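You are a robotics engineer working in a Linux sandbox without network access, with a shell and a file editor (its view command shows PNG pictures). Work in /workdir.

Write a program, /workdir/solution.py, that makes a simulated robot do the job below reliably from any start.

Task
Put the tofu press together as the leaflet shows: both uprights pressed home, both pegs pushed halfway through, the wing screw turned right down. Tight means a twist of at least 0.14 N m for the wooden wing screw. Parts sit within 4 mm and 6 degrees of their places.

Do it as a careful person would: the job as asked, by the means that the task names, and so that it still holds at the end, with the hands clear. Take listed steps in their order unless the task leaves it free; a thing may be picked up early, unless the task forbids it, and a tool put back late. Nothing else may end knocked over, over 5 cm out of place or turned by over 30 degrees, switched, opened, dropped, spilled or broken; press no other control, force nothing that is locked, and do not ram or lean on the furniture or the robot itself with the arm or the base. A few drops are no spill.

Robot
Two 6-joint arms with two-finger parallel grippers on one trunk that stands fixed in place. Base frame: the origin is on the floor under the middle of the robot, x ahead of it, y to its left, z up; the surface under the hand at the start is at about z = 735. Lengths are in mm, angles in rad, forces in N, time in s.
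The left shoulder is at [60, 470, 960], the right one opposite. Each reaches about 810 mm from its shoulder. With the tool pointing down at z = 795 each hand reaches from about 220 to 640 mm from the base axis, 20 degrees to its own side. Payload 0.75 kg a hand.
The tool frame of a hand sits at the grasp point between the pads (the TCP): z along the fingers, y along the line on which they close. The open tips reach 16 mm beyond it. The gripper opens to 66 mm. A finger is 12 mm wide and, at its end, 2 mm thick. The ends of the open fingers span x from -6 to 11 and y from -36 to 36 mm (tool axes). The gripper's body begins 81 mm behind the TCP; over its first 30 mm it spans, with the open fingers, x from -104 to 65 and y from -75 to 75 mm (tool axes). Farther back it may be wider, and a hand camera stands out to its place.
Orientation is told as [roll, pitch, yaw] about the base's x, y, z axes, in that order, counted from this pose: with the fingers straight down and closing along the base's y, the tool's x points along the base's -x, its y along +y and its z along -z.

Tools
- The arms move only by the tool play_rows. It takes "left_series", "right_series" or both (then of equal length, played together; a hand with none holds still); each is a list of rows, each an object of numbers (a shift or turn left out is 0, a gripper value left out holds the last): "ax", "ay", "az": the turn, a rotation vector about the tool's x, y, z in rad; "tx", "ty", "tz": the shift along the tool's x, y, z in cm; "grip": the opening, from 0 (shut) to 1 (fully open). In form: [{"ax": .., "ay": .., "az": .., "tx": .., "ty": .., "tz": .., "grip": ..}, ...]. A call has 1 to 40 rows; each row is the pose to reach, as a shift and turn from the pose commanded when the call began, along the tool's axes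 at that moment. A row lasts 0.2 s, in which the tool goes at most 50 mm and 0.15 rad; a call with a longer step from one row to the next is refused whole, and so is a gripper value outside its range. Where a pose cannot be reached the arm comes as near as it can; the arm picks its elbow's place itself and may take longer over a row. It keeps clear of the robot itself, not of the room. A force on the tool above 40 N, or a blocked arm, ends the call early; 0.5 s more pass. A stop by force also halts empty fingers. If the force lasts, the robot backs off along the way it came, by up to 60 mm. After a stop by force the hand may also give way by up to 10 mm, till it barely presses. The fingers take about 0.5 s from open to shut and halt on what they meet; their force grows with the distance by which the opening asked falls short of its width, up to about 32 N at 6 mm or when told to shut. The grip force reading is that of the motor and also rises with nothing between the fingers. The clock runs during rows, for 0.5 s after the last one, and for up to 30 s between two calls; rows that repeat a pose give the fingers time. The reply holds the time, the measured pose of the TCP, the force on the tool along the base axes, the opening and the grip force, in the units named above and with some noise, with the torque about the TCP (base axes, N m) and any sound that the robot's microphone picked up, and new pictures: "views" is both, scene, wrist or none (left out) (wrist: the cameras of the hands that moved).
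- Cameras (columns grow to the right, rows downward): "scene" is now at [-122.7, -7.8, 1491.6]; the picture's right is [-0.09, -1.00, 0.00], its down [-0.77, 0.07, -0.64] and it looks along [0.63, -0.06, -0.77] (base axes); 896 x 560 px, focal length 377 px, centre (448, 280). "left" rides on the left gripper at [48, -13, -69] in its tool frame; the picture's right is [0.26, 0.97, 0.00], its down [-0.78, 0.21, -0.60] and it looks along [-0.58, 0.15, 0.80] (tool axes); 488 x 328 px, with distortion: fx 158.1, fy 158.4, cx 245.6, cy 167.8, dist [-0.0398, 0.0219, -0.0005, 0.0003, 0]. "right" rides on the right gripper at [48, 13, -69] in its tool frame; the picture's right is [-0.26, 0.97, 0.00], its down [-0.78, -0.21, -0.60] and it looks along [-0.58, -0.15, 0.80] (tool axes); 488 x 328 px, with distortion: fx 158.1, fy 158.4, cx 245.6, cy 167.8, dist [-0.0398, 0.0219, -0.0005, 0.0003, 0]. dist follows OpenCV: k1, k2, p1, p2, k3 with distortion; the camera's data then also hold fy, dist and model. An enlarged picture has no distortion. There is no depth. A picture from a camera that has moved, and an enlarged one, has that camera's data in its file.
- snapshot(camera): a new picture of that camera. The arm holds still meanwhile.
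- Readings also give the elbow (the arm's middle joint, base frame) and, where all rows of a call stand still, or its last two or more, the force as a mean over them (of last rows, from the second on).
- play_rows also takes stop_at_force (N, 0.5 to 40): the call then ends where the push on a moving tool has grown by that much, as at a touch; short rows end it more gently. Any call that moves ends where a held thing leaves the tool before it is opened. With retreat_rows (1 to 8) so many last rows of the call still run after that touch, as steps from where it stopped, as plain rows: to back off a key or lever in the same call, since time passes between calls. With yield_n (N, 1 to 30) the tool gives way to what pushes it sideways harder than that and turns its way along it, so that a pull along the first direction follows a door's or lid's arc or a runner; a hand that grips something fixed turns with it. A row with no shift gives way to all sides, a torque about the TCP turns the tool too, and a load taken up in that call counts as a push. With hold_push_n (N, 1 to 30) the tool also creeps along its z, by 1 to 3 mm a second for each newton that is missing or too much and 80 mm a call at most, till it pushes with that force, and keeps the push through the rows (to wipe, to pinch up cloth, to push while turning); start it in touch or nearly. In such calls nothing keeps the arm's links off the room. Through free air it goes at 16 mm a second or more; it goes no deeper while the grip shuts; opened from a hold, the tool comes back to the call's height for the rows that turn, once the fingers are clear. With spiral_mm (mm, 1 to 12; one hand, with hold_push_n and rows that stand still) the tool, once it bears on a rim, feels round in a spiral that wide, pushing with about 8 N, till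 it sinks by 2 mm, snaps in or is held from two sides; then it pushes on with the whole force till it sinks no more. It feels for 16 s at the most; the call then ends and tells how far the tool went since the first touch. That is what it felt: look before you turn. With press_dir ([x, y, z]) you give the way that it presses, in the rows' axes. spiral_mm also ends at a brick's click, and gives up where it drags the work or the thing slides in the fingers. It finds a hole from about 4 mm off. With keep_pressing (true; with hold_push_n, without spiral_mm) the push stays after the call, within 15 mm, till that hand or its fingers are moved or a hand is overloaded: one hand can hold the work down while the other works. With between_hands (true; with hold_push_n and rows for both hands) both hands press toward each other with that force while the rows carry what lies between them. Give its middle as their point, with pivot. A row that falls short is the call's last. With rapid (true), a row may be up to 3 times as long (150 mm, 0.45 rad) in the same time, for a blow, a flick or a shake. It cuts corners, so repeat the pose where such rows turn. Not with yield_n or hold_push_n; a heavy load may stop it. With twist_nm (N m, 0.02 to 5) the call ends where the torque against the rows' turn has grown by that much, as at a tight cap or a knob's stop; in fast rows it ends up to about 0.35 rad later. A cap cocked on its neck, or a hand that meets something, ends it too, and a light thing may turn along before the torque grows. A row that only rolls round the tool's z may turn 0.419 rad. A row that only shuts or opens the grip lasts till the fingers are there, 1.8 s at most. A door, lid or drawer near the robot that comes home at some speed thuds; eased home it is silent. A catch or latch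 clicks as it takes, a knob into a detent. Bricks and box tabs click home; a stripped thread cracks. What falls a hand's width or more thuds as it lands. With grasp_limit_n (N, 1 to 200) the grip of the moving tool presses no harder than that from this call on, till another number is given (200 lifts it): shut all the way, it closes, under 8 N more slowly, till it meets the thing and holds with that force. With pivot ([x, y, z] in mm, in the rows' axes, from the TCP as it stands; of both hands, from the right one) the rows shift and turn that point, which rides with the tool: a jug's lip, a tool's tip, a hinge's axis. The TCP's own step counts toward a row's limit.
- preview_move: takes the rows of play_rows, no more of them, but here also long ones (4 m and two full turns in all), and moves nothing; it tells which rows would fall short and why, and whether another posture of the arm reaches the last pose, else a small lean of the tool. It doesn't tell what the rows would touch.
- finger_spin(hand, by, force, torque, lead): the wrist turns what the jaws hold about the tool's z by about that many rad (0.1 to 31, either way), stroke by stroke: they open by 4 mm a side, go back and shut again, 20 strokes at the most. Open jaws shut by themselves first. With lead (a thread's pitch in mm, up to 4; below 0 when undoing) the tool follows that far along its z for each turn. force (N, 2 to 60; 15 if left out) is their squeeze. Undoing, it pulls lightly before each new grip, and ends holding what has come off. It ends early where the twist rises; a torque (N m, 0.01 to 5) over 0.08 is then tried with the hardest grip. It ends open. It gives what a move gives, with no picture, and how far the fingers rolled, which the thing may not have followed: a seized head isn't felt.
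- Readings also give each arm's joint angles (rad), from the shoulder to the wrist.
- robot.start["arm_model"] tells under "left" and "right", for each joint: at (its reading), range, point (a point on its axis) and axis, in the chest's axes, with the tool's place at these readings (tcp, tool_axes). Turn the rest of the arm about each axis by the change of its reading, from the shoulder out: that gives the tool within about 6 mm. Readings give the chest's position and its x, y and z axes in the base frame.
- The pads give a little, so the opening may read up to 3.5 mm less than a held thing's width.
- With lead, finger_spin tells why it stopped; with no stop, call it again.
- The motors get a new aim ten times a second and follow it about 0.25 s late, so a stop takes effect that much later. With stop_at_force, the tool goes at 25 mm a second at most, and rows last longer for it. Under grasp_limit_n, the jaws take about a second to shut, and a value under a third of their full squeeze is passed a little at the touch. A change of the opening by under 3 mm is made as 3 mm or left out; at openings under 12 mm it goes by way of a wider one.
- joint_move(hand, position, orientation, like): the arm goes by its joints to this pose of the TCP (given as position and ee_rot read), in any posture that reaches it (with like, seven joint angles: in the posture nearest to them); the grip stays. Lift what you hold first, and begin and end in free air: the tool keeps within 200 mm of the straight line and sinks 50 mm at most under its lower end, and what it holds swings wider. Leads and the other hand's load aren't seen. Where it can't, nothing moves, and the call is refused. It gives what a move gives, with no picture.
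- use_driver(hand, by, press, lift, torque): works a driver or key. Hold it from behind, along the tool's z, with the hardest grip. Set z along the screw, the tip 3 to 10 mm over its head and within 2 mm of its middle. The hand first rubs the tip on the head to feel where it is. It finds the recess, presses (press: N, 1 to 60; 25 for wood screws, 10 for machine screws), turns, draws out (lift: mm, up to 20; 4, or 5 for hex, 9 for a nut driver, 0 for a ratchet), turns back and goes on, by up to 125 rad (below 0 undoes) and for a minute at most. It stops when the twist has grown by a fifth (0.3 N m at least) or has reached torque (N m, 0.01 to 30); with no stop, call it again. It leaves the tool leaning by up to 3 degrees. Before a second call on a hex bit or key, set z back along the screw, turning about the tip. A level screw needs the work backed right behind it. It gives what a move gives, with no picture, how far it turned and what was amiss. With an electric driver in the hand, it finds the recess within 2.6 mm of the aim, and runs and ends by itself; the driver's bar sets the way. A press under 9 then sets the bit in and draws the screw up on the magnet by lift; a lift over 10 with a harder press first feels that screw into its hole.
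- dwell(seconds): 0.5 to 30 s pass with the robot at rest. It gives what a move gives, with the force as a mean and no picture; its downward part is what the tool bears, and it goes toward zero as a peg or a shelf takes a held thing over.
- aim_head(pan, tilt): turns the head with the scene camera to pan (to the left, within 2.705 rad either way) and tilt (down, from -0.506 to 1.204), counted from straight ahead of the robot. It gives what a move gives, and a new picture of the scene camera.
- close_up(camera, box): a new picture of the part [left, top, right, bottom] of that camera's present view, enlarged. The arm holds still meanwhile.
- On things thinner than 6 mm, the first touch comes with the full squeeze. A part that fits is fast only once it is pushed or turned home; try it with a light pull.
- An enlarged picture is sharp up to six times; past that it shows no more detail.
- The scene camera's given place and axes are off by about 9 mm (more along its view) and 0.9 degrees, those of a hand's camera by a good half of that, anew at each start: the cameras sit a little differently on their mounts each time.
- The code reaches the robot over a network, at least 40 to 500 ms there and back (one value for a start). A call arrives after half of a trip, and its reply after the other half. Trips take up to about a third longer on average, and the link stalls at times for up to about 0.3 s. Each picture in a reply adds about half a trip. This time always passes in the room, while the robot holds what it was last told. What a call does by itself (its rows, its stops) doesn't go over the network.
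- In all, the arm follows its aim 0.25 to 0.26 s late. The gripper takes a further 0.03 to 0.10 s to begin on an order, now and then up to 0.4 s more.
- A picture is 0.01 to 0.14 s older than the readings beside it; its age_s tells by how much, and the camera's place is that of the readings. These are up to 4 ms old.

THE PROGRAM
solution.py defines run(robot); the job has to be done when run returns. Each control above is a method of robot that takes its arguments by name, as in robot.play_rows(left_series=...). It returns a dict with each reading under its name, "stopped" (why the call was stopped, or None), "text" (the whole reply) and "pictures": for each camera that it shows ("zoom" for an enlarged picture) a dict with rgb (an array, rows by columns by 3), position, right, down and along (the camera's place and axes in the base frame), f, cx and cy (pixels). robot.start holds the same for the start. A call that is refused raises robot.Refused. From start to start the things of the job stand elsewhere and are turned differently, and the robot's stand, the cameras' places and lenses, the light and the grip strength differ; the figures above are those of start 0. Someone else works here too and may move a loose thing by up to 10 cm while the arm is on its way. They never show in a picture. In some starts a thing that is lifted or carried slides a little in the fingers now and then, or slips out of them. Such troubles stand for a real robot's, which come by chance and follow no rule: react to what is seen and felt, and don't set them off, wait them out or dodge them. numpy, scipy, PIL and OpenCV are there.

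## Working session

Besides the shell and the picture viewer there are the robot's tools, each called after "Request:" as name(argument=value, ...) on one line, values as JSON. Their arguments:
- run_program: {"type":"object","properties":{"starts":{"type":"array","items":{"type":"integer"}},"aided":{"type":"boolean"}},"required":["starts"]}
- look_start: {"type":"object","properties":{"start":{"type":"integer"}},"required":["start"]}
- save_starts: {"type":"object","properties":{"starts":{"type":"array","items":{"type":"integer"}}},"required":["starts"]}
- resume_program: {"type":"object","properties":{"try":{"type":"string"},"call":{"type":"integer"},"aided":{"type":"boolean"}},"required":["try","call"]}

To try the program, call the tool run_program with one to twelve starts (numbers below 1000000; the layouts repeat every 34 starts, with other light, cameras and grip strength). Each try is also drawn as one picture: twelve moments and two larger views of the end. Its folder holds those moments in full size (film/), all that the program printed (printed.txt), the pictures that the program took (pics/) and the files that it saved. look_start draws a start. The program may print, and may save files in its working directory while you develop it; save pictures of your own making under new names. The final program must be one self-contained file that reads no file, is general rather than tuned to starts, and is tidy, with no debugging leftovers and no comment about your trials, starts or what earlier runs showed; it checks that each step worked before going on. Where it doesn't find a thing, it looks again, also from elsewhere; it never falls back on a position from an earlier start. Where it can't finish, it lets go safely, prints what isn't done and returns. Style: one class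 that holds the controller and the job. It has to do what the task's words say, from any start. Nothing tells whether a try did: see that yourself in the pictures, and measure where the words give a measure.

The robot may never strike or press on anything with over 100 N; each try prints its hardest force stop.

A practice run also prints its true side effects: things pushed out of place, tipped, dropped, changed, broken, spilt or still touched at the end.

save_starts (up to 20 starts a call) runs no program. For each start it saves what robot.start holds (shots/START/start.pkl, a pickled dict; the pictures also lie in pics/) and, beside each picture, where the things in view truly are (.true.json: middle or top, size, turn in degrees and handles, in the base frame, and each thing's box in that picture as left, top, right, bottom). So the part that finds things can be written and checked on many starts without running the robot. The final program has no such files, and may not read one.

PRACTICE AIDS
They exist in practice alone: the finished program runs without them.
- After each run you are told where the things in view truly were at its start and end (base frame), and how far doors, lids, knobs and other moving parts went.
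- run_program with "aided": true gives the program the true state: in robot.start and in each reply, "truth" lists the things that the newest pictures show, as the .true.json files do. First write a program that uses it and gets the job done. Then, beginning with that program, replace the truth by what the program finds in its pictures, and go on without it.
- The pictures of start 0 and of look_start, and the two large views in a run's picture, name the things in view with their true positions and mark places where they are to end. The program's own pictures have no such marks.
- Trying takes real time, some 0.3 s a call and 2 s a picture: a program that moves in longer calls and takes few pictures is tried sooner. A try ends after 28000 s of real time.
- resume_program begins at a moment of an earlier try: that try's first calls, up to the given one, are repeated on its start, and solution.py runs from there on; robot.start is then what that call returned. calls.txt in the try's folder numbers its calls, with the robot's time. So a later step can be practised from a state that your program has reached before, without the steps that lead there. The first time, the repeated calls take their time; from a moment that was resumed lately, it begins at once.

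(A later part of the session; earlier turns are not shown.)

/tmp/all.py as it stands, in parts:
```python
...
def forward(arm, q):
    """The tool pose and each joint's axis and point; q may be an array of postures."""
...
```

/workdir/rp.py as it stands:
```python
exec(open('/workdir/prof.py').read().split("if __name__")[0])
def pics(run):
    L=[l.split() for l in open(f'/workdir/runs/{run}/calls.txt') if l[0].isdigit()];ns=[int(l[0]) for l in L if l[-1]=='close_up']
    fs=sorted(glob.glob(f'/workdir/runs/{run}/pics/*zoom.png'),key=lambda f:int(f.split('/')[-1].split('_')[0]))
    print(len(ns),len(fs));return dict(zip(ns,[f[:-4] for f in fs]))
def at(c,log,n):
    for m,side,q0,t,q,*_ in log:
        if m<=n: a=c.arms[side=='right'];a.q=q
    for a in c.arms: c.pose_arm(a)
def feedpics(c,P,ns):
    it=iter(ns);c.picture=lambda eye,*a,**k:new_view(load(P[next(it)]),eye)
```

```bash
cd /workdir; cat src/l_job.py
```

```text
    # ------------------------------------------------------------ taking and passing

    def close_on(self, arm, part, index, way=MANNERS[0], giver=None, again=False):
        """Brings the hand to a grasp by sight and shuts it; again tells that it has just let go there."""
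        kind, arms = part.kind, [arm] + [giver] * bool(giver)
        grasp, opening = kind.grasps[index] @ way.lean, opening_for(kind, way)[index]
        if abs(opening - arm.opening) > 3:
            self.grip(arm, opening)
        self.travel(arm, self.posture(arm, backed(world(part) @ grasp, 32 if again else 45)), 6.0 if again else 28.0)
        for back, leeway in ((0, 9),) if again else ((22, 14), (0, 5)):
            pad = carry(world(part) @ grasp, PAD)
            seen = self.look(arms, [part] * (not giver), self.outline(part, pad, 100))
            if seen.share(part) < 0.45 or length(carry(world(part) @ grasp, PAD) - pad) > leeway:
                raise Trouble(f"the {kind.name} is not where it was")
            self.settle(arm, backed(world(part) @ grasp, back), 2.0 if back else 1.0 + 0.3 * again,
                        tries=2 if back else 4, pace=10.0)
        lying = inverse(arm.tool.local) @ world(part)
        self.grip(arm, 0)
        if not -6 < arm.opening - kind.widths[index] < 3 + 30 * way.angle * bool(part.step):
            self.grip(arm, opening)
            raise Trouble(f"the fingers missed the {kind.name}")
        meant = pose(-PAD) @ inverse(kind.grasps[index])
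        off = gap(np.eye(4), pose(-PAD) @ lying @ inverse(meant)) * [1, 0, 1, 0, 1, 0]
        part.width, part.widest, arm.held = kind.widths[index], opening_for(kind, manner(way.angle))[index], part
        if part.step and kind is self.kinds.screw:
            return
        part.local, part.parent = pose(PAD) @ nudge(np.eye(4), off) @ meant, arm.tool
        part.doubt = pivoting(part, PAD, (1.2, 0.7, 1.2), (1.5 + 0.4 * way.angle / DEG, 2.5, 1.5))

    def let_go(self, arm, back=45.0):
        """Opens the fingers as far as there is room, and draws them back."""
        part, arm.held = arm.held, None
        if part.parent is arm.tool:
            attach(part, self.base if part.step else None)
            part.doubt = np.linalg.inv(spread(1.5, 1.5))
        way = np.array([backed(arm.tool.local, d) for d in (0, 12, 25)])
        openings = np.minimum(arm.opening + 1 + np.array([RELEASE, 10, 14, 20]), part.widest)
        solids = self.obstacles(arm, [part])
        rooms = np.array([hand_room(way, opening, solids, 3.0).min() for opening in openings])
        self.play(arm, [self.idle_aim(arm)] * 3, 20, opening=openings[np.argmax(rooms + 0.02 * openings)])
        line = [self.posture(arm, backed(way[0], d), arm.q) for d in (6, 12, 22, back)]
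        self.follow(arm, line, (4.0, 4.0, 8.0, 12.0))

    def on_base(self, part):
        return self.over_base(world(part)[:3, 3])

    def holds_firmly(self, arm):
        """Whether the fingers meet the held part with their pads, and not only with their very tips."""
        pads = np.mgrid[-1:9:3, 0:1, -8:17:2].reshape(3, -1).T.astype(float)
        ends = carry(arm.tool.local, pads + np.multiply.outer((-1, 1), arm.opening / 2 * Y)[:, None])
        gaps = clearance(ends, 0, solids_of([arm.held])).mean(0)
        return gaps.min() < 2.0 and pads[gaps < gaps.min() + 0.8, 2].min() < (11 if arm.held.width > 9 else 13)

    def pick(self, part, plan, step):
        arm, lift = plan.arm, max(32.0, (step.entry + 10) * self.on_base(part))
        self.failures.append(world(part) @ part.kind.grasps[plan.index] @ plan.way.lean)
        self.close_on(arm, part, plan.index, plan.way)
        self.slide(arm, shifted(arm.tool.local, lift * Z))
        if self.look([arm], [], self.outline(part)).share(part) < 0.58 or not self.holds_firmly(arm):
            raise Trouble(f"the {part.name} does not sit in the fingers as it should")
        self.failures.pop()

    def pass_on(self, giver, step):
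        """Passes the held part to the other hand or, failing that, lays it down. Tells who holds it."""
        part, taker = giver.held, self.other(giver)
        meeting = self.plan_meeting(giver, part, step)
        if meeting is None:
            self.lay_aside(giver, step)
            return None
        self.travel(giver, self.posture(giver, meeting.place @ inverse(part.local)))
        self.close_on(taker, part, meeting.index, giver=giver)
        self.let_go(giver)
        self.park(giver)
        return taker

    def take_up(self, step):
        """Picks up the handiest part for this step, though first one that lies on the base."""
        options = [(self.plan_pick(part, step), part) for part in self.parts
                   if part.kind is step.kind and not part.step]
        options = [(plan.cost - 50 * self.on_base(part), plan, part) for plan, part in options]
        cost, plan, part = min(options, key=lambda option: option[0], default=(np.inf, None, None))
        if not np.isfinite(cost):
            for _, _, part in options:
                self.forget(part)
            raise Trouble(f"no {step.kind.name} is in sight that could be taken")
        self.park(self.other(plan.arm))
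        self.pick(part, plan, step)
        return plan.arm if plan.direct else self.pass_on(plan.arm, step)

    def fetch(self, step):
        """Gets a part for this step into a hand that can set it in."""
        arm = next((arm for arm in self.arms if arm.held), None)
        for _ in range(6):
            if arm is None:
                arm = self.take_up(step)
            elif np.isfinite(self.plan_put(arm, step).cost):
                return arm
            else:
                arm = self.pass_on(arm, step)
        raise Trouble(f"no hand gets a good hold of the {step.kind.name}")

    def lay_aside(self, arm, step):
        """Lays the held part on the board and lets go of it."""
        tool = self.plan_rest(arm, step)
        self.travel(arm, self.posture(arm, shifted(tool, 40 * Z)))
        self.slide(arm, tool, 5.0, free=False)
        self.let_go(arm)
        self.park(arm)

    # ------------------------------------------------------------ setting in

    def plan_put(self, arm, step):
        part = arm.held
        costs = self.put_costs(arm, part, step, inverse(part.local)[None], np.array([part.width]), 1.5)[0]
        twin, last = np.unravel_index(costs.argmin(), costs.shape)
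        return Record(cost=costs.min(), twin=part.kind.twins[twin], last=step.lasts[last])

    def way_in(self, step):
        return self.base.local[:3, :3] @ step.way

    def misfit(self, part, step):
        """How far a part is short of home in the middle and where it lags most, how far to the side
        of its way, and by what angle askew."""
        here, way, goal = world(part), self.way_in(step), self.goal(step)
        off = min((gap(here, goal @ twin) for twin in part.kind.twins), key=lambda s: length(s[3:]))
        if len(part.kind.twins) > 2:
            off[3:] -= here[:3, 2] * (here[:3, 2] @ off[3:])
        lags = np.cross(off[3:], self.leading(part, step) @ here[:3, :3].T) @ way
        return Record(out=off[:3] @ way, lag=off[:3] @ way + lags.max(), askew=length(off[3:]),
                      aside=length(off[:3] - way * (off[:3] @ way)))

    def leading(self, part, step):
        """The points of a part that go in first."""
        ahead = part.shape.skin @ (step.home[:3, :3].T @ step.way)
        return part.shape.skin[ahead > ahead.max() - 2]

    def tool_for(self, part, step, out, aside=np.zeros(3)):
        """The tool pose at which a held part is so many mm short of home."""
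        return shifted(self.goal(step, out), aside) @ inverse(step.home) @ part.home @ inverse(part.local)

    def look_at(self, arms, part, step):
        """Looks at a part together with its place and its mates."""
        points = np.vstack([self.outline(part), carry(self.goal(step), part.shape.skin)])
        seen = self.look(arms, [part] + [mate.part for mate, _ in step.mates], points)
        if seen.share(part) < 0.4:
            raise Trouble(f"the {part.name} is not where it should be")
        if seen.seen(*self.built()) > 20 and seen.share(*self.built()) < 0.5:
            raise Trouble("the base is not where it was")
        if self.turned_over(part, seen.views[-1]):
            raise Trouble("the block is upside down")
        return seen

    def line_up(self, arm, part, step, out, aside=np.zeros(3), tries=7):
        """Holds a part over its place, with its leading end well aligned."""
        points = carry(part.local, self.leading(part, step))
        self.settle(arm, self.tool_for(part, step, out, aside), step.play, points, self.way_in(step), tries, 6.0)

    def feed(self, arm, part, step, last, aside):
        """Leads a part on by short, light steps till it is there or goes no farther."""
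        stalls, out, beyond = 0, self.misfit(part, step).out, 0.4 if step.kind is self.kinds.peg else 2.5
        while out > last + 0.6 and stalls < (4 if out > last + 1.8 else 1):
            ahead = max([gate for gate in step.gates if gate - 3 < out] + [last])
            stride = np.clip(out - ahead - 2, 3.5, 11.0) + 0.8 * stalls
            self.slide(arm, self.tool_for(part, step, max(out - stride, last - beyond), aside), 4.0, free=False)
            before, out = out, self.misfit(part, step).out
            stalls = stalls + 1 if before - out < 0.6 else stalls * (before - out < 1.8)
        part.doubt = part.doubt + swinging(part, 0.8, 1.2)
        self.base.doubt = self.base.doubt + sliding(0.8)
        for mate, _ in step.mates:
            mate.part.doubt = mate.part.doubt + np.linalg.inv(spread(0.3, 0.5))

    def put(self, arm, step):
        """Sets the held part in, as far as it goes without force, and looks after each gate. Where it
        has caught, it is lifted a little and tried again slightly to one side."""
        part, plan = arm.held, self.plan_put(arm, step)
        part.home = step.home @ plan.twin
        self.travel(arm, self.posture(arm, self.tool_for(part, step, step.entry + 22)))
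        part.doubt = part.doubt + swinging(part, 1.0, 1.5)
        for out, tries in ((7, 2), (3, 7)):
            expected = self.tool_for(part, step, step.entry + out)
            self.look_at([arm], part, step)
            change = gap(expected, self.tool_for(part, step, step.entry + out))
            if length(change[:3]) + 60 * length(change[3:]) > 16:
                raise Trouble(f"the {part.name} or its place has shifted")
            self.line_up(arm, part, step, step.entry + out, tries=tries)
        way, misses, aside, step.begun = self.way_in(step), 0, np.zeros(3), True
        stages = [gate - 7 for gate in step.gates if gate - 7 > plan.last + 4] + [plan.last]
        while stages:
            self.feed(arm, part, step, stages[0], aside)
            self.look_at([arm], part, step)
            lag = self.misfit(part, step).lag
            gate = min([gate for gate in step.gates if gate > lag - 8], default=step.entry)
            if lag < stages[0] + 3.2 or lag < step.gates[-1] - 8:
                stages.pop(0)
                continue
            misses += 1
            if misses > 8:
                raise Trouble(f"the {part.name} does not go in")
            aside = 0.55 * np.sqrt(misses - 1) * turn(2.4 * misses * way) @ np.cross(way, Y)
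            self.slide(arm, shifted(arm.tool.local, -(gate + 4 - self.misfit(part, step).out) * way), 5.0)
            self.line_up(arm, part, step, gate + 3, aside)
        part.step, step.part = step, part

    def follow_fall(self, arm, step):
        """Finds a part that was let go of above its place: it may have dropped home, or have stuck."""
        part, out = step.part, self.misfit(step.part, step).out
        points = np.vstack([self.outline(part), carry(self.goal(step), part.shape.skin)])
        views = [self.picture(eye, points) for eye in (arm.eye, self.head)]
        starts = [inverse(self.base.local) @ self.goal(step, share * out) @ inverse(step.home) @ part.home
                  for share in (0, 0.5, 1)]
        self.best_match(views, part, starts, np.linalg.inv(spread(np.array([1.0, 1.0, 2.0]), 2.0)))

    def press(self, arm, step, point, most):
        """Pushes down on an upright, harder and harder till it snaps home or the fingers slide."""
        start = arm.tool.local.copy()
        for force in range(8, most + 1, 3):
            if self.snapped() or start[2, 3] - arm.tool.local[2, 3] > 6:
                break
            self.bear(arm, shifted(start, -1.0 * Z), point, -force * Z)
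        self.base.doubt = self.base.doubt + sliding(1.0)

    def snapped(self):
        return any("snap" in line for line in self.sounds)

    def tamp(self, step):
        """Presses on a part's top with the shut fingertips, toward the end that stands higher."""
        part, lag = step.part, max(self.misfit(step.part, step).lag, 0)
        heights = part.shape.skin @ step.home[2, :3]
        top = part.shape.skin[heights > heights.max() - 0.5]
        middle = (top.min(0) + top.max(0)) / 2
        spot = middle + 0.5 * (top[np.argmax(top @ world(part)[2, :3])] - middle) * (np.ptp(top, axis=0) > 60)
        arm, tool_at = self.plan_touch(part, carry(world(part), spot) + np.outer((25, 0, -lag), Z))
        self.park(self.other(arm))
        self.grip(arm, 0)
        self.travel(arm, self.posture(arm, tool_at(carry(world(part), spot) + 25 * Z)))
        self.look_at([arm], part, step)
        point = carry(world(part), spot)
        self.settle(arm, tool_at(point + 4 * Z), 1.0, tries=3)
        for depth in np.arange(1, lag + 6, 3):
            self.slide(arm, tool_at(point - depth * Z), 3.0, free=False)
            if length(arm.tool.local[:3, 3] - tool_at(point - depth * Z)[:3, 3]) > 4:
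                break
        if step.kind is self.kinds.upright:
            self.press(arm, step, point, 32)
        self.slide(arm, tool_at(point + 30 * Z))
        part.doubt = part.doubt + np.linalg.inv(spread(np.array([0.5, 0.5, 1 + lag / 2]), 2.0))
        return arm

    def bed_in(self, step):
        """Takes a peg to lie on the floor of its hole, so that pictures need only tell how far in it is."""
        part = step.part
        part.local = inverse(self.base.local) @ shifted(self.goal(step, self.misfit(part, step).out), -0.6 * Z)
        part.doubt = self.wandering(part, 5, 1)

    def push_through(self, step):
        """Takes a peg anew by a free end and leads it on till it stands out equally on both sides."""
        part, kind = step.part, step.kind
        at = world(part) @ kind.grasps
        there = pose(self.misfit(part, step).out * self.way_in(step)) @ at
        tools = np.stack([at, backed(at, 18), backed(at, 40), there, backed(there, 30)], 1)
        solids = self.obstacles(without=[part])
        costs = np.array([self.run_costs(arm, tools, kind.openings[:, None], solids) for arm in self.arms])
        if not np.isfinite(costs.min()):
            self.forget(part)
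            raise Trouble(f"the {step.name} is out of reach")
        side, index = np.unravel_index(costs.argmin(), costs.shape)
        arm = self.arms[side]
        self.park(self.other(arm))
        self.close_on(arm, part, index)
        target = shifted(arm.tool.local, self.goal(step)[:3, 3] - world(part)[:3, 3])
        self.settle(arm, target, 1.0, tries=3, pace=4.0)
        self.let_go(arm)
        return arm

    # ------------------------------------------------------------ the wing screw

    PITCH = 5.0

    def wound(self, step, angle):
        """The screw's pose once it has been turned in by a further angle."""
        out = self.misfit(step.part, step).out - self.PITCH * angle / (2 * np.pi)
        return pose(self.goal(step, out)[:3, 3], turn((heading(world(step.part)) - angle) * Z))

    def rethread(self, step, angle, doubt):
        """Takes the screw to have turned by an angle, give or take so many degrees."""
        part = step.part
        part.local, part.parent = inverse(self.base.local) @ self.wound(step, angle), self.base
        rise = np.hypot(np.sqrt(part.doubt[2, 2]), 0.3 * abs(angle))
        part.doubt = np.linalg.inv(spread(np.array([0.3, 0.3, rise]), np.array([0.3, 0.3, doubt])))

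    def skewed(self, grasps, angle):
        """Grasps of the screw with the hand set an angle ahead of its wing."""
        return pose(axes=turn(-angle * Z)) @ grasps

    def plan_stroke(self, step, arm, wings, ahead):
        """Which of these grasps turns the screw farthest with ease, and how far."""
        kind, angles = step.kind, np.linspace(0, np.pi, 37)
        tools = np.array([self.wound(step, angle) for angle in angles]) @ self.skewed(kind.grasps[wings, None], ahead)
        runs = np.stack([tools[:, 1:], tools[:, :-1], backed(tools[:, 1:], 30), backed(tools[:, :-1], 40)], 2)
        openings = kind.openings[wings, None, None] + 30 * ahead
        costs = self.run_costs(arm, runs, openings, self.obstacles(without=[step.part]))
        distances = np.abs(backward(arm, tools[:, :1])[0] - arm.q).max(-1)
        merits = 4 * angles[1:] - np.maximum.accumulate(costs, 1) - 0.6 * distances
        skew_cost, least = (30, 18 * DEG) if self.misfit(step.part, step).out < 1.6 else (6, 30 * DEG)
        merits -= skew_cost * ahead + 30 * np.maximum(least - angles[1:], 0)
        index, k = np.unravel_index(merits.argmax(), merits.shape)
        return Record(arm=arm, index=wings[index], ahead=ahead, angle=angles[k + 1], merit=merits.max())

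    def take_wing(self, step):
        """Takes the screw by its wing where a long stroke can follow. Fingers that shut on the wing's
        flat sides may be set a little ahead of it: they bring it round as they close."""
        part, kind = step.part, step.kind
        pads = carry_all(kind.grasps, PAD[None])[:, 0]
        wings = np.nonzero((pads[:, 2] > 20) & (np.abs(pads[:, 1]) < 1) & (kind.grasps[:, 2, 2] < -0.1))[0]
        flats = wings[kind.widths[wings] < 20]
        choices = [(wings, 0.0)] + [(flats, angle * DEG) for angle in (8, 16, 24)]
        plans = [self.plan_stroke(step, arm, *choice) for arm in self.arms for choice in choices]
        near = {arm.side: length(arm.tool.local[:3, 3] - world(part)[:3, 3]) < 120 for arm in self.arms}
        plan = max(plans, key=lambda plan: plan.merit + 3 * near[plan.arm.side])
        if not np.isfinite(plan.merit):
            raise Trouble("the wing screw is out of reach")
        self.park(self.other(plan.arm))
        grasp = kind.grasps[plan.index]
        way = manner(plan.ahead)
        way.lean = inverse(grasp) @ self.skewed(grasp, plan.ahead)
        self.close_on(plan.arm, part, plan.index, way, again=near[plan.arm.side])
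        self.rethread(step, plan.ahead, 2 + 0.5 * plan.ahead / DEG)
        return plan

    def stroke(self, arm, step, angle):
        """Turns the screw with the hand that holds its wing; tells whether the twist ended that."""
        start, postures = arm.tool.local.copy(), [arm.q]
        grasp = inverse(self.wound(step, 0)) @ start
        for share in np.linspace(0, angle, int(angle / 0.11) + 2)[1:]:
            postures.append(self.posture(arm, self.wound(step, share) @ grasp, postures[-1]))
        try:
            self.follow(arm, postures[1:], 44.0, free=False, twist_nm=0.35)
        except Trouble as trouble:
            if "torque" not in str(trouble):
                raise
            return True
        finally:
            self.rethread(step, -gap(start, arm.tool.local)[5], 4)
            self.base.doubt = self.base.doubt + sliding(1.0, 1.5)
        return False

    def turn_wing(self, arm, step, room):
        """Turns the screw by an angle, in small steps near its seat, and tells whether it has come tight.
        It has once the torque reads well above the joints' friction, or holds the fingers apart, or turns
        the whole press: each of these takes more than 0.14 N m."""
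        facing, halted, twist, friction = heading(self.base.local), False, 0.3, 0.5
        while arm.opening < step.part.width + 2.5:
            if halted or room < 2 * DEG:
                return False
            free = (self.misfit(step.part, step).out - 1.0) / self.PITCH * 2 * np.pi
            angle = min(max(free, np.clip(13 * (0.8 - twist), 2.5, 8) * DEG), room)
            halted, room, twist = self.stroke(arm, step, angle), room - angle, arm.torque[2]
            if halted or free - angle < 1.0:
                if twist > max(friction + 0.3, 0.6):
                    break
                self.look([arm], [], np.vstack([self.outline(step.part), self.outline(self.base)]))
                if facing - heading(self.base.local) > 1.5 * DEG:
                    break
            friction = min(friction, twist)
        return self.misfit(step.part, step).out < 2.5

    def wind_down(self, step):
        """Turns the screw in, stroke by stroke, till it is tight."""
        for _ in range(70):
            if self.tight:
                return
            self.rethread(step, 0, 5)
            plan = self.take_wing(step)
            self.tight = self.turn_wing(plan.arm, step, plan.angle)
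            self.let_go(plan.arm, 32.0)
            if self.tight:
                self.rethread(step, 0, 8)
                self.look_at([plan.arm], step.part, step)
                self.tight = self.misfit(step.part, step).out < 2.5
        raise Trouble("the wing screw does not come tight")
```

```bash
cd /workdir; cat src/m_run.py
```

```text
    # ------------------------------------------------------------ after trouble

    def forget(self, part):
        if part.step:
            part.step.part = None
        self.parts = [other for other in self.parts if other is not part]

    def back_out(self, arm, step):
        """Draws a held part out of its place, or away from whatever else it is near."""
        misfit = self.misfit(arm.held, step)
        if misfit.aside < 15 and misfit.out < step.entry + 15:
            self.slide(arm, shifted(arm.tool.local, (misfit.out - step.entry - 20) * self.way_in(step)), 5.0)
        else:
            self.withdraw(arm)

    def sits_well(self, arm):
        """Finds how a part now sits in the fingers, which it may have swung in; tells whether it could."""
        part = arm.held
        views = [self.picture(eye, self.outline(part), 30) for eye in (arm.eye, self.head)]
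        swings = [pose(PAD, turn(angle * DEG * Y)) @ pose(-PAD) @ part.local for angle in (0, -25, 25, -55, 55)]
        return self.best_match(views, part, swings, swinging(part, 6, 10)) > 0.58 and self.holds_firmly(arm)

    def review_base(self, views):
        start = self.base.local.copy()
        for shift in (2, 15, 35, 60):
            starts = [start, self.base.local.copy()]
            if self.best_match(views, self.base, starts, sliding(shift, min(0.5 * shift, 12))) > 0.62:
                return
        self.base.local = start
        raise Trouble("the base is not in sight")

    def review_place(self, step):
        """Looks whether a step's part is in its place, whatever was believed."""
        part = step.part or self.new_part(step.kind, step.home)
        if not step.part:
            part.parent, part.home = self.base, step.home
            self.parts.append(part)
        outs = {step.lasts[0], self.misfit(part, step).out if step.part else step.lasts[-1]}
        yaws = range(0, 180, 30) if step.kind is self.kinds.screw else [0]
        starts = [part.local] + [inverse(self.base.local) @ self.goal(step, out) @ pose(axes=turn(yaw * DEG * Z))
                                 for yaw in yaws for out in outs]
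        views = [self.picture(self.head, self.outline(part), 25)]
        if self.best_match(views, part, starts, self.wandering(part, 5, 10)) > (0.62 if step.part else 0.7):
            part.step, step.part = step, part
            part.home = min(step.home @ part.kind.twins, key=lambda home: length(gap(home, part.local)[3:]))
        else:
            self.forget(part)

    def review(self, views, step):
        """Checks the loose parts against these pictures, and seeks those that are gone. One that was
        on its way in and is found nowhere else for certain may have dropped into its place."""
        for part in [part for part in self.parts if part.parent is None]:
            start, doubt = part.local.copy(), part.doubt + self.wandering(part, 1.5, 2)
            result = self.match(views, [part], [part], [start], [doubt])
            part.local, part.doubt = start, doubt
            if result.seen(part) > 8 and result.share(part) < 0.5:
                self.forget(part)
        empty_handed = not any(arm.held for arm in self.arms)
        if empty_handed and step.part:
            self.review_place(step)
        self.find_parts(views)
        doubtful = [part for part in self.parts if part.kind is step.kind and not part.step
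                    and (part.merit < 0.55 or self.on_base(part))]
        if empty_handed and step.begun and not step.part and (doubtful or self.missing(step.kind)):
            self.review_place(step)
            if self.missing(step.kind) < 0:
                self.forget(min(doubtful, key=lambda part: part.merit))

    def recover(self, step, thorough):
        """Frees the hands and looks at everything anew. When thorough, or where the step's part is
        not found, that is also done from above with the hands' cameras."""
        for arm in sorted(self.arms, key=lambda arm: bool(arm.held)):
            if arm.held and arm.held.step:
                self.let_go(arm)
            elif arm.held and arm.opening < 2.5:
                self.forget(arm.held)
                arm.held = None
            if arm.held:
                arm.held.width = min(arm.held.width, arm.opening + 2)
                self.back_out(arm, step)
                if not self.sits_well(arm) or thorough:
                    self.lay_aside(arm, step)
            else:
                self.withdraw(arm)
                self.park(arm)
        views = self.survey()
        self.review_base(views)
        self.review(views, step)
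        for arm in self.arms:
            if not any(hand.held for hand in self.arms) and (thorough or self.missing(step.kind)):
                self.review(self.overlook(arm), step)
                self.park(arm)

    # ------------------------------------------------------------ the job

    def prepare(self):
        """Finds the kit and its parts, and learns how far off the arms' readings are."""
        self.lay_out_steps()
        for arm in self.arms:
            self.sync(arm, self.rest_pose(arm))
        views = self.find_kit(0.0, 0.85) or self.find_kit(0.12, 0.75) or self.find_kit(-0.12, 0.95)
        if not views:
            raise Trouble("the press's base was not found")
        self.find_parts(views)
        self.note_clutter(views)
        for arm in self.arms:
            self.calibrate(arm)
            self.park(arm)

    def complete(self, step):
        """Does what is left to do of a step, and checks that its part is home."""
        kind, kinds, arms = step.kind, self.kinds, []
        if not step.part:
            self.sounds, arms = [], [self.fetch(step)]
            self.put(arms[0], step)
            if kind is kinds.upright:
                self.press(arms[0], step, world(step.part)[:3, 3], 23)
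            self.let_go(arms[0])
            if among(kind, (kinds.short, kinds.plate)) and self.misfit(step.part, step).out > 4:
                self.follow_fall(arms[0], step)
        part = step.part
        for mends in range(4):
            if kind is kinds.peg:
                self.bed_in(step)
                if arms:
                    self.park(arms.pop())
            if self.look_at(arms, part, step).share(part) < 0.62 and arms:
                raise Trouble(f"the {part.name} is not clearly seen in its place")
            misfit = self.misfit(part, step)
            if misfit.aside > 4.5 or misfit.askew > 15 * DEG or misfit.lag > step.entry - 1.5:
                break
            if kind is kinds.screw:
                return self.wind_down(step)
            near = abs(misfit.out if kind is kinds.peg else misfit.lag) < 2.0 + 0.4 * mends and misfit.askew < 5 * DEG
            if near and (kind is not kinds.upright or self.snapped() or mends > 1):
                return
            if mends < 3 and (kind is kinds.peg or misfit.lag > -2):
                arms = [self.push_through(step) if kind is kinds.peg else self.tamp(step)]
            elif arms:
                self.park(arms.pop())
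        attach(part, None)
        part.step = step.part = None
        raise Trouble(f"the {part.name} does not sit in its place")

    def carry_out(self, step):
        self.failures, step.done = [], False
        for attempt in range(10):
            try:
                if attempt:
                    self.recover(step, attempt % 4 == 0)
                self.complete(step)
                step.done = True
                return
            except (Trouble, self.robot.Refused) as trouble:
                print(f"{step.name}: {trouble}")
        raise Trouble(f"the {step.name} could not be fitted")

    def clear_hands(self):
        """Lets go of whatever is held, safely, and takes the arms out of the way."""
        for arm in sorted(self.arms, key=lambda arm: bool(arm.held)):
            try:
                if arm.held and arm.held.step:
                    self.let_go(arm)
                elif arm.held and arm.opening > 2.5:
                    arm.held.width = arm.opening
                    step = next(step for step in self.steps if not step.done)
                    self.back_out(arm, step)
                    self.lay_aside(arm, step)
                arm.held = None
                self.withdraw(arm)
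                self.park(arm)
            except (Trouble, self.robot.Refused) as trouble:
                print(trouble)

    def last_look(self):
        """Checks, with the hands clear, that the parts that can be seen have stayed in their places."""
        parts = [step.part for step in self.steps if step.done]
        for part in parts:
            part.doubt = part.doubt + self.wandering(part, 1.0, 1.0)
        seen = self.look([], parts, np.vstack([self.outline(part) for part in parts]))
        for part in parts:
            misfit = self.misfit(part, part.step)
            if seen.seen(part) > 8 and (seen.share(part) < 0.3 or np.hypot(misfit.out, misfit.aside) > 4):
                part.step.done = False

    def run(self):
        try:
            self.prepare()
            for step in self.steps:
                self.carry_out(step)
            self.clear_hands()
            for step in self.steps:
                if step.kind is self.kinds.peg:
                    self.carry_out(step)
            self.clear_hands()
            self.last_look()
        except (Trouble, self.robot.Refused) as trouble:
            print(trouble)
            if self.base:
                self.clear_hands()
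        left = [step.name for step in self.steps if not step.done]
        print("Not done: " + ", ".join(left) if left else "The tofu press is put together.")


def run(robot):
    TofuPress(robot).run()
```

```bash
cd /workdir; sed -n 180,262p runs/032_start175/printed.txt | cut -c1-150 | head -60; echo ...; sed -n 170,198p runs/032_start178/printed.txt | cut -c1-150; echo ...; sed -n 252,300p runs/032_start190/printed.txt | cut -c1-150; cat v.py
```

```text
== ck 444  t=638.8 real=1243
## right upright
  plan upright right cost 8.1 way 4 direct True w24.0 pad [ 0.  0. 60.] tilt 40 (0.4s)
  look 450 all 0.95 base 0.00 0.0/0.0 | tool 2.1/0.4 | upright 1.3/0.6 0.95
  settle 452 x2 False tol 2.0 miss 26.6
  look 454 all 0.96 base 0.00 0.0/0.0 | tool 0.2/0.1 | upright 0.0/0.1 0.96
  settle 458 x4 False tol 1.0 miss 145.4
right upright: the fingers missed the upright
== ck 460 trouble t=672.5 real=1293
  best_match 465 base 0.82
  plan upright right cost 10.8 way 4 direct True w24.0 pad [ 0.  0. 60.] tilt 39 (0.4s)
  look 468 all 0.96 base 0.00 0.0/0.0 | tool 1.5/0.3 | upright 0.1/0.1 0.96
  settle 470 x2 False tol 2.0 miss 23.6
  look 472 all 0.97 base 0.00 0.0/0.0 | tool 0.1/0.0 | upright 0.1/0.0 0.97
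  settle 476 x4 False tol 1.0 miss 57.0
right upright: the fingers missed the upright
== ck 478 trouble t=706.8 real=1341
  best_match 483 base 0.83
  plan upright left cost 12.9 way 4 direct False w32.0 pad [  0.   0. -38.] tilt 39 (0.4s)
  look 487 all 0.91 base 0.00 0.0/0.0 | tool 1.2/0.1 | upright 0.6/0.4 0.90
  settle 489 x2 False tol 2.0 miss 22.3
  look 491 all 0.93 base 0.00 0.0/0.0 | tool 0.4/0.1 | upright 0.5/0.2 0.94
  settle 495 x4 False tol 1.0 miss 85.0
right upright: the fingers missed the upright
== ck 497 trouble t=739.3 real=1390
  best_match 502 base 0.83
  plan upright left cost 13.0 way 4 direct False w32.0 pad [  0.   0. -38.] tilt 55 (0.3s)
  look 506 all 0.94 base 0.01 0.4/0.2 | tool 1.4/0.5 | upright 0.9/0.3 0.95
  settle 508 x2 False tol 2.0 miss 36.6
  look 510 all 0.94 base 0.00 0.0/0.0 | tool 0.2/0.2 | upright 0.1/0.0 0.94
  settle 514 x4 False tol 1.0 miss 49.7
right upright: the fingers missed the upright
== ck 516 trouble t=778.9 real=1444
  best_match 522 base 0.83
  look 525 all 0.76 base 0.75 0.4/0.3 | tool 0.5/0.2
  look 532 all 0.74 base 0.72 0.4/0.1 | tool 0.5/0.1
  plan upright right cost 13.0 way 4 direct True w24.0 pad [ 0.  0. 60.] tilt 39 (0.4s)
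  look 540 all 0.95 base 0.00 0.0/0.0 | tool 1.9/0.3 | upright 0.9/0.3 0.94
  settle 542 x2 False tol 2.0 miss 16.6
  look 544 all 0.95 base 0.00 0.0/0.0 | tool 0.3/0.1 | upright 0.0/0.1 0.95
  settle 548 x4 False tol 1.0 miss 43.3
right upright: the fingers missed the upright
== ck 550 trouble t=842.1 real=1533
  best_match 555 base 0.83
  plan upright left cost 13.3 way 4 direct False w32.0 pad [ 0.  0. -6.] tilt 55 (0.3s)
  look 560 all 0.95 base 0.00 0.0/0.0 | tool 0.2/0.4 | upright 0.2/0.2 0.96
  settle 562 x2 False tol 2.0 miss 27.8
  look 564 all 0.96 base 0.00 0.0/0.0 | tool 0.2/0.2 | upright 0.0/0.1 0.96
  settle 568 x4 False tol 1.0 miss 32.1
right upright: the fingers missed the upright
== ck 570 trouble t=892.4 real=1602
  best_match 576 base 0.84
  plan upright right cost 8.4 way 4 direct True w24.0 pad [ 0.  0. 60.] tilt 40 (0.5s)
  look 579 all 0.93 base 0.00 0.0/0.0 | tool 1.7/0.4 | upright 1.4/0.3 0.94
  settle 581 x2 False tol 2.0 miss 15.2
  look 583 all 0.93 base 0.00 0.0/0.0 | tool 0.1/0.1 | upright 0.1/0.2 0.93
  settle 587 x4 False tol 1.0 miss 38.0
right upright: the fingers missed the upright
== ck 589 trouble t=928.5 real=1656
  best_match 594 base 0.84
...
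  look 390 all 0.96 base 0.00 0.0/0.0 | tool 0.3/0.0 | upright 0.0/0.1 0.98
  settle 394 x4 True tol 1.0 miss 1.1
  grasp 395 left w32.0 gap 30.8 F33.0 tilt 21
  look 398 all 0.91 base 0.00 0.0/0.0 | tool 0.3/0.1 | upright 0.8/1.0 0.92
  meet cost 7.9 w26.0 pad [ 0.  0. -6.] at [309.7 -46.9 851.1] (0.3s)
right upright: the right arm has no free way
== ck 401 trouble t=618.3 real=1164
  best_match 403 upright 0.97
  best_match 405 base 0.94
  meet cost 7.9 w26.0 pad [ 0.  0. -6.] at [309.7 -46.9 851.1] (0.3s)
right upright: the right arm has no free way
== ck 406 trouble t=624.8 real=1182
  best_match 408 upright 0.97
  best_match 410 base 0.93
  meet cost 7.9 w26.0 pad [ 0.  0. -6.] at [309.7 -46.9 851.1] (0.3s)
right upright: the right arm has no free way
== ck 411 trouble t=631.3 real=1202
  best_match 413 upright 0.97
  best_match 415 base 0.93
  meet cost 7.9 w26.0 pad [ 0.  0. -6.] at [309.7 -46.9 851.1] (0.4s)
right upright: the right arm has no free way
== ck 416 trouble t=637.6 real=1220
  best_match 418 upright 0.97
  LAY ASIDE 418
  best_match 426 base 0.94
  look 429 all 0.74 base 0.78 0.9/0.0 | tool 0.5/0.1
  look 436 all 0.74 base 0.73 0.9/0.0 | tool 1.4/0.1
  plan upright right cost 2.1 way 0.0 direct True w32.0 pad [ 0.  0. -6.] tilt 22 (0.3s)
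  look 444 all 0.94 base 0.95 0.4/0.0 | tool 2.0/0.3 | upright 12.5/12.4 0.96
...
  look 644 all 0.87 base 0.98 0.2/0.0 | tool 0.4/0.1 | upright 0.0/0.2 0.93 | peg 0.5/0.5 0.90
 held right peg: out 26.1 lag 26.1 aside 1.8 askew 0.4
  look 649 all 0.89 base 0.94 0.1/0.0 | peg 2.2/1.7 0.84 | upright 0.1/0.1 0.96
 PUSH right peg: out 28.2 lag 28.3 aside 0.7 askew 1.7
  look 652 all 0.86 base 0.70 0.0/0.0 | tool 1.2/0.3 | peg 0.0/0.1 0.73
  look 655 all 0.88 base 0.69 0.1/0.0 | tool 0.5/0.1 | peg 0.1/0.1 0.77
  settle 658 x3 True tol 1.0 miss 1.0
  grasp 659 right w8.0 gap 7.4 F30.1 tilt 81
  settle 662 x3 False tol 1.0 miss 1.5
 held right peg: out 0.4 lag 0.5 aside 1.6 askew 1.1
  look 667 all 0.38 base 0.56 0.2/0.0 | peg 1.1/2.0 0.73 | upright 0.0/0.0 0.16
right peg: the base is not where it was
== ck 667 trouble t=1038.6 real=2000
  best_match 669 base 0.65
  best_match 670 peg 0.88
  look 671 all 0.45 base 0.69 1.0/0.0 | peg 1.6/0.3 0.86 | upright 0.0/0.0 0.35
right peg: the base is not where it was
== ck 671 trouble t=1038.6 real=2008
  best_match 673 base 0.68
  best_match 674 peg 0.87
  look 675 all 0.45 base 0.72 0.3/0.1 | peg 1.4/0.4 0.86 | upright 0.0/0.0 0.35
right peg: the base is not where it was
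== ck 675 trouble t=1038.6 real=2017
  best_match 677 base 0.68
  best_match 678 peg 0.87
  look 679 all 0.45 base 0.68 0.3/0.1 | peg 1.1/0.3 0.86 | upright 0.0/0.0 0.36
right peg: the base is not where it was
== ck 679 trouble t=1038.6 real=2025
  best_match 681 base 0.67
  best_match 682 peg 0.88
  look 685 all 0.41 base 0.38 1.0/0.4 | tool 0.4/0.1
  best_match 688 peg 0.87
  look 693 all 0.43 base 0.77 0.1/0.1 | tool 0.2/0.2
  best_match 696 peg 0.87
  look 699 all 0.45 base 0.73 0.4/0.1 | peg 1.4/0.7 0.86 | upright 0.0/0.0 0.36
right peg: the base is not where it was
== ck 699 trouble t=1075.3 real=2073
  best_match 701 base 0.66
  best_match 702 peg 0.88
  look 703 all 0.45 base 0.71 0.3/0.2 | peg 1.3/0.3 0.86 | upright 0.0/0.0 0.35
right peg: the base is not where it was
== ck 703 trouble t=1075.3 real=2082
  best_match 705 base 0.68
  best_match 706 peg 0.88
  look 707 all 0.87 base 0.89 8.3/0.1 | peg 2.8/0.3 0.61 | upright 0.1/0.0 0.94
 PUSH right peg: out 11.9 lag 11.9 aside 0.5 askew 0.3
  look 711 all 0.86 base 0.73 0.1/0.0 | tool 1.2/0.2 | peg 0.1/0.4 0.64
  look 714 all 0.87 base 0.82 0.0/0.0 | tool 0.3/0.0 | peg 0.1/0.1 0.66
  grasp 716 right w8.0 gap 7.4 F29.9 tilt 80
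import sys,cv2,numpy as np,glob
run=glob.glob('/workdir/runs/'+sys.argv[1]+'*')[0];ims=[]
for a in sys.argv[2:]:
    f=f'{run}/looks/{int(a):04d}.jpg' if a.isdigit() else glob.glob(f'{run}/{a}*')[0];i=cv2.imread(f);s=min(1,1600/i.shape[1]);ims.append(cv2.resize(i,None,fx=s,fy=s,interpolation=cv2.INTER_AREA))
w=max(i.shape[1] for i in ims);cv2.imwrite('/workdir/m.png',np.vstack([cv2.copyMakeBorder(i,0,2,0,w-i.shape[1],0) for i in ims]))
```

```bash
cd /workdir; ls runs/032_start175 | head -60 | tr '\n' ' '; echo; sed -n 448,462p runs/032_start175/calls.txt | cut -c1-400; cat src/e_arm.py
```

```text
calls.txt ck_165.pkl ck_181.pkl ck_203.pkl ck_215.pkl ck_249.pkl ck_280.pkl ck_314.pkl ck_330.pkl ck_34.pkl ck_356.pkl ck_371.pkl ck_400.pkl ck_417.pkl ck_444.pkl ck_460.pkl ck_478.pkl ck_48.pkl ck_497.pkl ck_516.pkl ck_550.pkl ck_570.pkl ck_589.pkl ck_607.pkl ck_640.pkl ck_662.pkl ck_698.pkl ck_712.pkl ck_743.pkl ck_780.pkl ck_809.pkl film film.png looks pics printed.txt solution.py 
448 656.8 s play_rows
449 656.8 s close_up
450 656.9 s close_up
451 658.7 s play_rows
452 660.0 s play_rows
453 660.1 s close_up
454 660.2 s close_up
455 661.7 s play_rows
456 664.3 s play_rows
457 665.9 s play_rows
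458 670.2 s play_rows
459 671.4 s play_rows
460 672.5 s play_rows
461 676.3 s play_rows
462 682.3 s play_rows

# ---------------------------------------------------------------- arm geometry

TOOL_DOWN = np.diag([-1.0, 1.0, -1.0])


def read_pose(reply, side):
    axes = Rotation.from_euler("xyz", reply[side + "_ee_rot"]).as_matrix() @ TOOL_DOWN
    return pose(reply[side + "_position"], axes)


def about(axis, angle):
    """Turns about a main axis by an array of angles."""
    c, s = np.cos(angle), np.sin(angle)
    out = np.zeros(np.shape(angle) + (3, 3))
    i, j = (axis + 1) % 3, (axis + 2) % 3
    out[..., axis, axis] = 1
    out[..., i, i], out[..., j, j], out[..., j, i], out[..., i, j] = c, c, s, -s
    return out


def arm_geometry(model, chest):
    """Link lengths, limits and joint senses of one arm from the robot's own description."""
    used = [0, 1, 3, 4, 5, 6]
    points, at = np.array(model["point"], float)[used], np.array(model["at"])[used]
    sense = float(np.sign(model["axis"][0][2]))
    upper = (about(2, sense * at[0]) @ about(1, at[1])).T @ (points[2] - points[1])
    return Record(shoulder=points[1] + np.round(chest), sense=sense, upper=upper * [1, 0, 1],
                  fore=length(points[4] - points[2]), hand=length(model["tcp"] - points[4]),
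                  limits=np.array(model["range"], float)[used])


def forward(arm, q):
    """The tool pose and each joint's axis and point; q may be an array of postures."""
    q = np.asarray(q, float)
    axes, place = np.broadcast_to(np.eye(3), q.shape[:-1] + (3, 3)), arm.shoulder + 0 * q[..., :3]
    links = (0 * Z, arm.upper, arm.fore * Z, 0 * Z, 0 * Z, arm.hand * Z)
    spins, points = [], []
    for j, axis in enumerate((2, 1, 1, 2, 1, 2)):
        sense = arm.sense if axis == 2 else 1.0
        spins.append(sense * axes[..., axis])
        points.append(place)
        axes = axes @ about(axis, sense * q[..., j])
        place = place + axes @ links[j]
    tool = np.zeros(q.shape[:-1] + (4, 4))
    tool[..., :3, :3], tool[..., :3, 3], tool[..., 3, 3] = axes, place, 1
    return tool, np.stack(spins, -2), np.stack(points, -2)


def jacobian(arm, q):
    tool, spins, points = forward(arm, q)
    return np.c_[np.cross(spins, tool[:3, 3] - points), spins].T


def backward(arm, tool, flip=False):
    """The joint angles for a tool pose (or an array of them) and the reach that is left, in mm."""
    axes = tool[..., :3, :3]
    wrist = tool[..., :3, 3] - arm.hand * axes[..., 2] - arm.shoulder
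    upper, lean = length(arm.upper), np.arctan2(arm.upper[0], arm.upper[2])
    far = np.linalg.norm(wrist, axis=-1)
    bend = np.arccos(np.clip((far ** 2 - upper ** 2 - arm.fore ** 2) / (2 * upper * arm.fore), -1, 1))
    waist = np.arctan2(wrist[..., 1], wrist[..., 0])
    lift = (np.arctan2(np.hypot(wrist[..., 0], wrist[..., 1]), wrist[..., 2]) - lean
            - np.arctan2(arm.fore * np.sin(bend), upper + arm.fore * np.cos(bend)))
    m = np.swapaxes(about(2, waist) @ about(1, lift + bend + lean), -1, -2) @ axes
    sign = -1.0 if flip else 1.0
    roll = np.arctan2(sign * m[..., 1, 2], sign * m[..., 0, 2])
    spin = np.arctan2(sign * m[..., 2, 1], -sign * m[..., 2, 0])
    pitch = sign * np.arccos(np.clip(m[..., 2, 2], -1, 1))
    q = np.stack([arm.sense * waist, lift, bend + lean, arm.sense * roll, pitch, arm.sense * spin], -1)
    return q, upper + arm.fore - far
```

```bash
cd /workdir; export OMP_NUM_THREADS=1 OPENBLAS_NUM_THREADS=1; head -30 w11.py; cat > w22.py <<'E'
exec(open('/workdir/w11.py').read().split("\nif __name__")[0])
np.set_printoptions(precision=3,suppress=True,linewidth=200)
c=ck('032_start175/ck_809.pkl')
for n,side,q0,goal,q,aim,b,a,k,F in c.log:
    if 444<n<500:
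        arm=c.arms[side=='right'];T=forward(arm,q)[0];P=forward(arm,goal)[2];G=forward(arm,goal)[0]
        print(n,side[0],goal,(q-goal),'tcp',G[:3,3].round(),'wrist',P[4].round(),F)
print(c.arms[1].limits,c.arms[1].hand)
E
python3 w22.py
```

```text
exec(open('/workdir/rp.py').read())
def after(run,n,count=2):
    P=pics(run);L={int(l.split()[0]):l for l in open(f'/workdir/runs/{run}/calls.txt') if l[0].isdigit()}
    ns=[k for k in sorted(P) if k>n];out=[]
    for k in ns:
        p=load(P[k])
        if p['rgb'].shape[1]==896 and p['f']<1500: out.append((k,p))
        if len(out)==count: break
    return out
if __name__=='__main__':
    ims=[]
    for run,n in (('031_start137',88),('031_start147',90),('031_start137',769)):
        for k,p in after(run,n): print(run,k,p['f']);ims.append(p['rgb'][...,::-1].copy())
    tile([cv2.resize(i,None,fx=.85,fy=.85,interpolation=cv2.INTER_AREA) for i in ims],2)
445 l [-0.496 -0.283  1.904 -0.     1.521 -0.496] [ 0.001 -0.008 -0.001  0.005  0.004 -0.007] tcp [ 300.  600. 1050.] wrist [ 300.  600. 1250.] [6.4 2.3 3.1]
448 r [ 1.289  0.861  1.206 -0.084  0.5    2.78 ] [ 0.002  0.002  0.007  0.006 -0.    -0.004] tcp [245. 141. 800.] wrist [207.  39. 968.] [-0.4 -0.9  1.9]
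451 r [ 1.282  0.946  1.109 -0.067  0.519  2.771] [ 0.009 -0.084  0.104 -0.011 -0.024  0.004] tcp [252. 152. 779.] wrist [215.  51. 947.] [ 0.1 -1.3  4.4]
452 r [ 1.282  0.946  1.109 -0.067  0.519  2.771] [ 0.009 -0.098  0.133 -0.016 -0.024  0.005] tcp [252. 152. 779.] wrist [215.  51. 947.] [ -5.1 -16.3   4.9]
455 r [ 1.28   1.029  1.009 -0.06   0.539  2.762] [ 0.009 -0.209  0.288 -0.016 -0.045  0.007] tcp [256. 163. 760.] wrist [220.  62. 929.] [ -3.9 -14.7   5.4]
456 r [ 1.28   1.028  1.009 -0.059  0.539  2.761] [ 0.005 -0.241  0.351 -0.033 -0.052  0.015] tcp [256. 163. 760.] wrist [219.  62. 929.] [ -3.  -13.6   6.6]
457 r [ 1.28   1.028  1.009 -0.059  0.538  2.76 ] [ 0.008 -0.392  0.541 -0.045 -0.038  0.018] tcp [256. 163. 760.] wrist [219.  62. 929.] [ -2.  -11.7   3.1]
458 r [ 1.28   1.028  1.009 -0.058  0.537  2.759] [ 0.014 -0.472  0.635 -0.055 -0.015  0.022] tcp [256. 164. 761.] wrist [219.  62. 929.] [-2.6 -8.4  2.9]
461 r [ 1.294  0.481  1.605 -0.087  0.637  2.751] [ 0.04  -0.368  0.226 -0.017  0.284 -0.007] tcp [216.  41. 869.] wrist [ 184.  -35. 1051.] [ 2.  10.7  1.3]
462 r [-0.496 -0.283  1.904  0.     1.521 -0.496] [-0.207  0.166 -0.733 -0.081  0.506 -0.278] tcp [ 300. -600. 1050.] wrist [ 300. -600. 1250.] [-6.9  5.3 -9.9]
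466 r [ 1.285  0.868  1.193 -0.065  0.512  2.769] [-0.007 -0.002  0.017  0.02   0.001 -0.007] tcp [246. 142. 799.] wrist [210.  40. 967.] [ -5.2 -14.8   5.5]
469 r [ 1.281  0.946  1.108 -0.06   0.522  2.765] [-0.003 -0.079  0.101  0.018 -0.008 -0.006] tcp [252. 152. 779.] wrist [215.  51. 948.] [ -5.1 -15.    7.1]
470 r [ 1.281  0.946  1.108 -0.06   0.522  2.765] [-0.007 -0.082  0.106  0.025  0.003 -0.007] tcp [252. 152. 779.] wrist [215.  51. 948.] [ -4.  -14.7   6.4]
473 r [ 1.279  1.027  1.012 -0.055  0.536  2.758] [-0.008 -0.18   0.237  0.027 -0.02  -0.001] tcp [256. 163. 761.] wrist [220.  62. 929.] [ -5.2 -15.6   6.5]
474 r [ 1.279  1.027  1.012 -0.055  0.536  2.757] [-0.007 -0.184  0.242  0.021 -0.01   0.002] tcp [256. 163. 761.] wrist [220.  62. 929.] [ -3.4 -13.7   5.6]
475 r [ 1.279  1.027  1.012 -0.055  0.536  2.757] [-0.004 -0.19   0.253  0.025 -0.007 -0.01 ] tcp [256. 163. 761.] wrist [220.  62. 929.] [ -3.5 -15.3   6.1]
476 r [ 1.279  1.027  1.012 -0.055  0.536  2.757] [-0.007 -0.199  0.273  0.024 -0.004  0.002] tcp [256. 163. 761.] wrist [220.  62. 929.] [ -3.2 -13.2   5.6]
479 r [ 1.273  0.751  1.266 -0.028  0.62   2.752] [-0.011 -0.145  0.153  0.058  0.064 -0.013] tcp [243. 117. 834.] wrist [ 212.   26. 1009.] [ 1.5  4.6 -3.7]
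480 r [-0.496 -0.283  1.904  0.     1.521 -0.496] [-0.118  0.055 -0.231 -0.068  0.213 -0.103] tcp [ 300. -600. 1050.] wrist [ 300. -600. 1250.] [-3.4  2.9 -4.8]
485 l [ 1.162  0.426  2.07  -0.436  1.088  0.059] [-0.019 -0.013 -0.002  0.012  0.009 -0.01 ] tcp [242. 237. 798.] wrist [202. 141. 969.] [-0.3 -3.2  4. ]
488 l [ 1.14   0.464  2.099 -0.468  1.024  0.076] [-0.01  -0.047 -0.029  0.042  0.076 -0.025] tcp [247. 247. 780.] wrist [207. 151. 950.] [ 0.8 -3.4  2.6]
489 l [ 1.14   0.464  2.099 -0.468  1.024  0.076] [-0.011 -0.048 -0.024  0.056  0.092 -0.031] tcp [247. 247. 780.] wrist [207. 151. 950.] [ 2.3 -3.8  2.3]
492 l [ 1.114  0.502  2.128 -0.5    0.955  0.096] [ 0.001 -0.083 -0.044  0.108  0.191 -0.063] tcp [252. 257. 762.] wrist [211. 162. 933.] [-0.1 -2.5  4.1]
493 l [ 1.114  0.502  2.128 -0.5    0.955  0.096] [-0.001 -0.092 -0.036  0.127  0.23  -0.074] tcp [251. 257. 762.] wrist [211. 162. 933.] [ 0.8 -2.8  3.4]
494 l [ 1.115  0.503  2.128 -0.5    0.955  0.097] [ 0.003 -0.12  -0.054  0.183  0.357 -0.09 ] tcp [251. 257. 762.] wrist [211. 162. 933.] [ 0.5 -2.3  4. ]
495 l [ 1.115  0.503  2.128 -0.501  0.954  0.098] [ 0.003 -0.129 -0.048  0.194  0.394 -0.097] tcp [251. 258. 762.] wrist [211. 162. 932.] [ 1.2 -3.   3.7]
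498 l [ 1.118  0.263  2.058 -0.305  1.477 -0.037] [-0.013  0.012 -0.206  0.112  0.442  0.002] tcp [218. 281. 878.] wrist [ 215.  151. 1030.] [  4.7 -10.9  -2.6]
499 l [-0.496 -0.283  1.904 -0.     1.521 -0.496] [ 1.584  0.583 -0.198 -0.129  0.663  0.503] tcp [ 300.  600. 1050.] wrist [ 300.  600. 1250.] [-4.9  9.5 -1.6]
[[-3.054  3.054]
 [-1.815  1.222]
 [ 0.035  3.107]
 [-3.054  3.054]
 [-1.833  2.199]
 [-3.054  3.054]] 199.73367267438906
```

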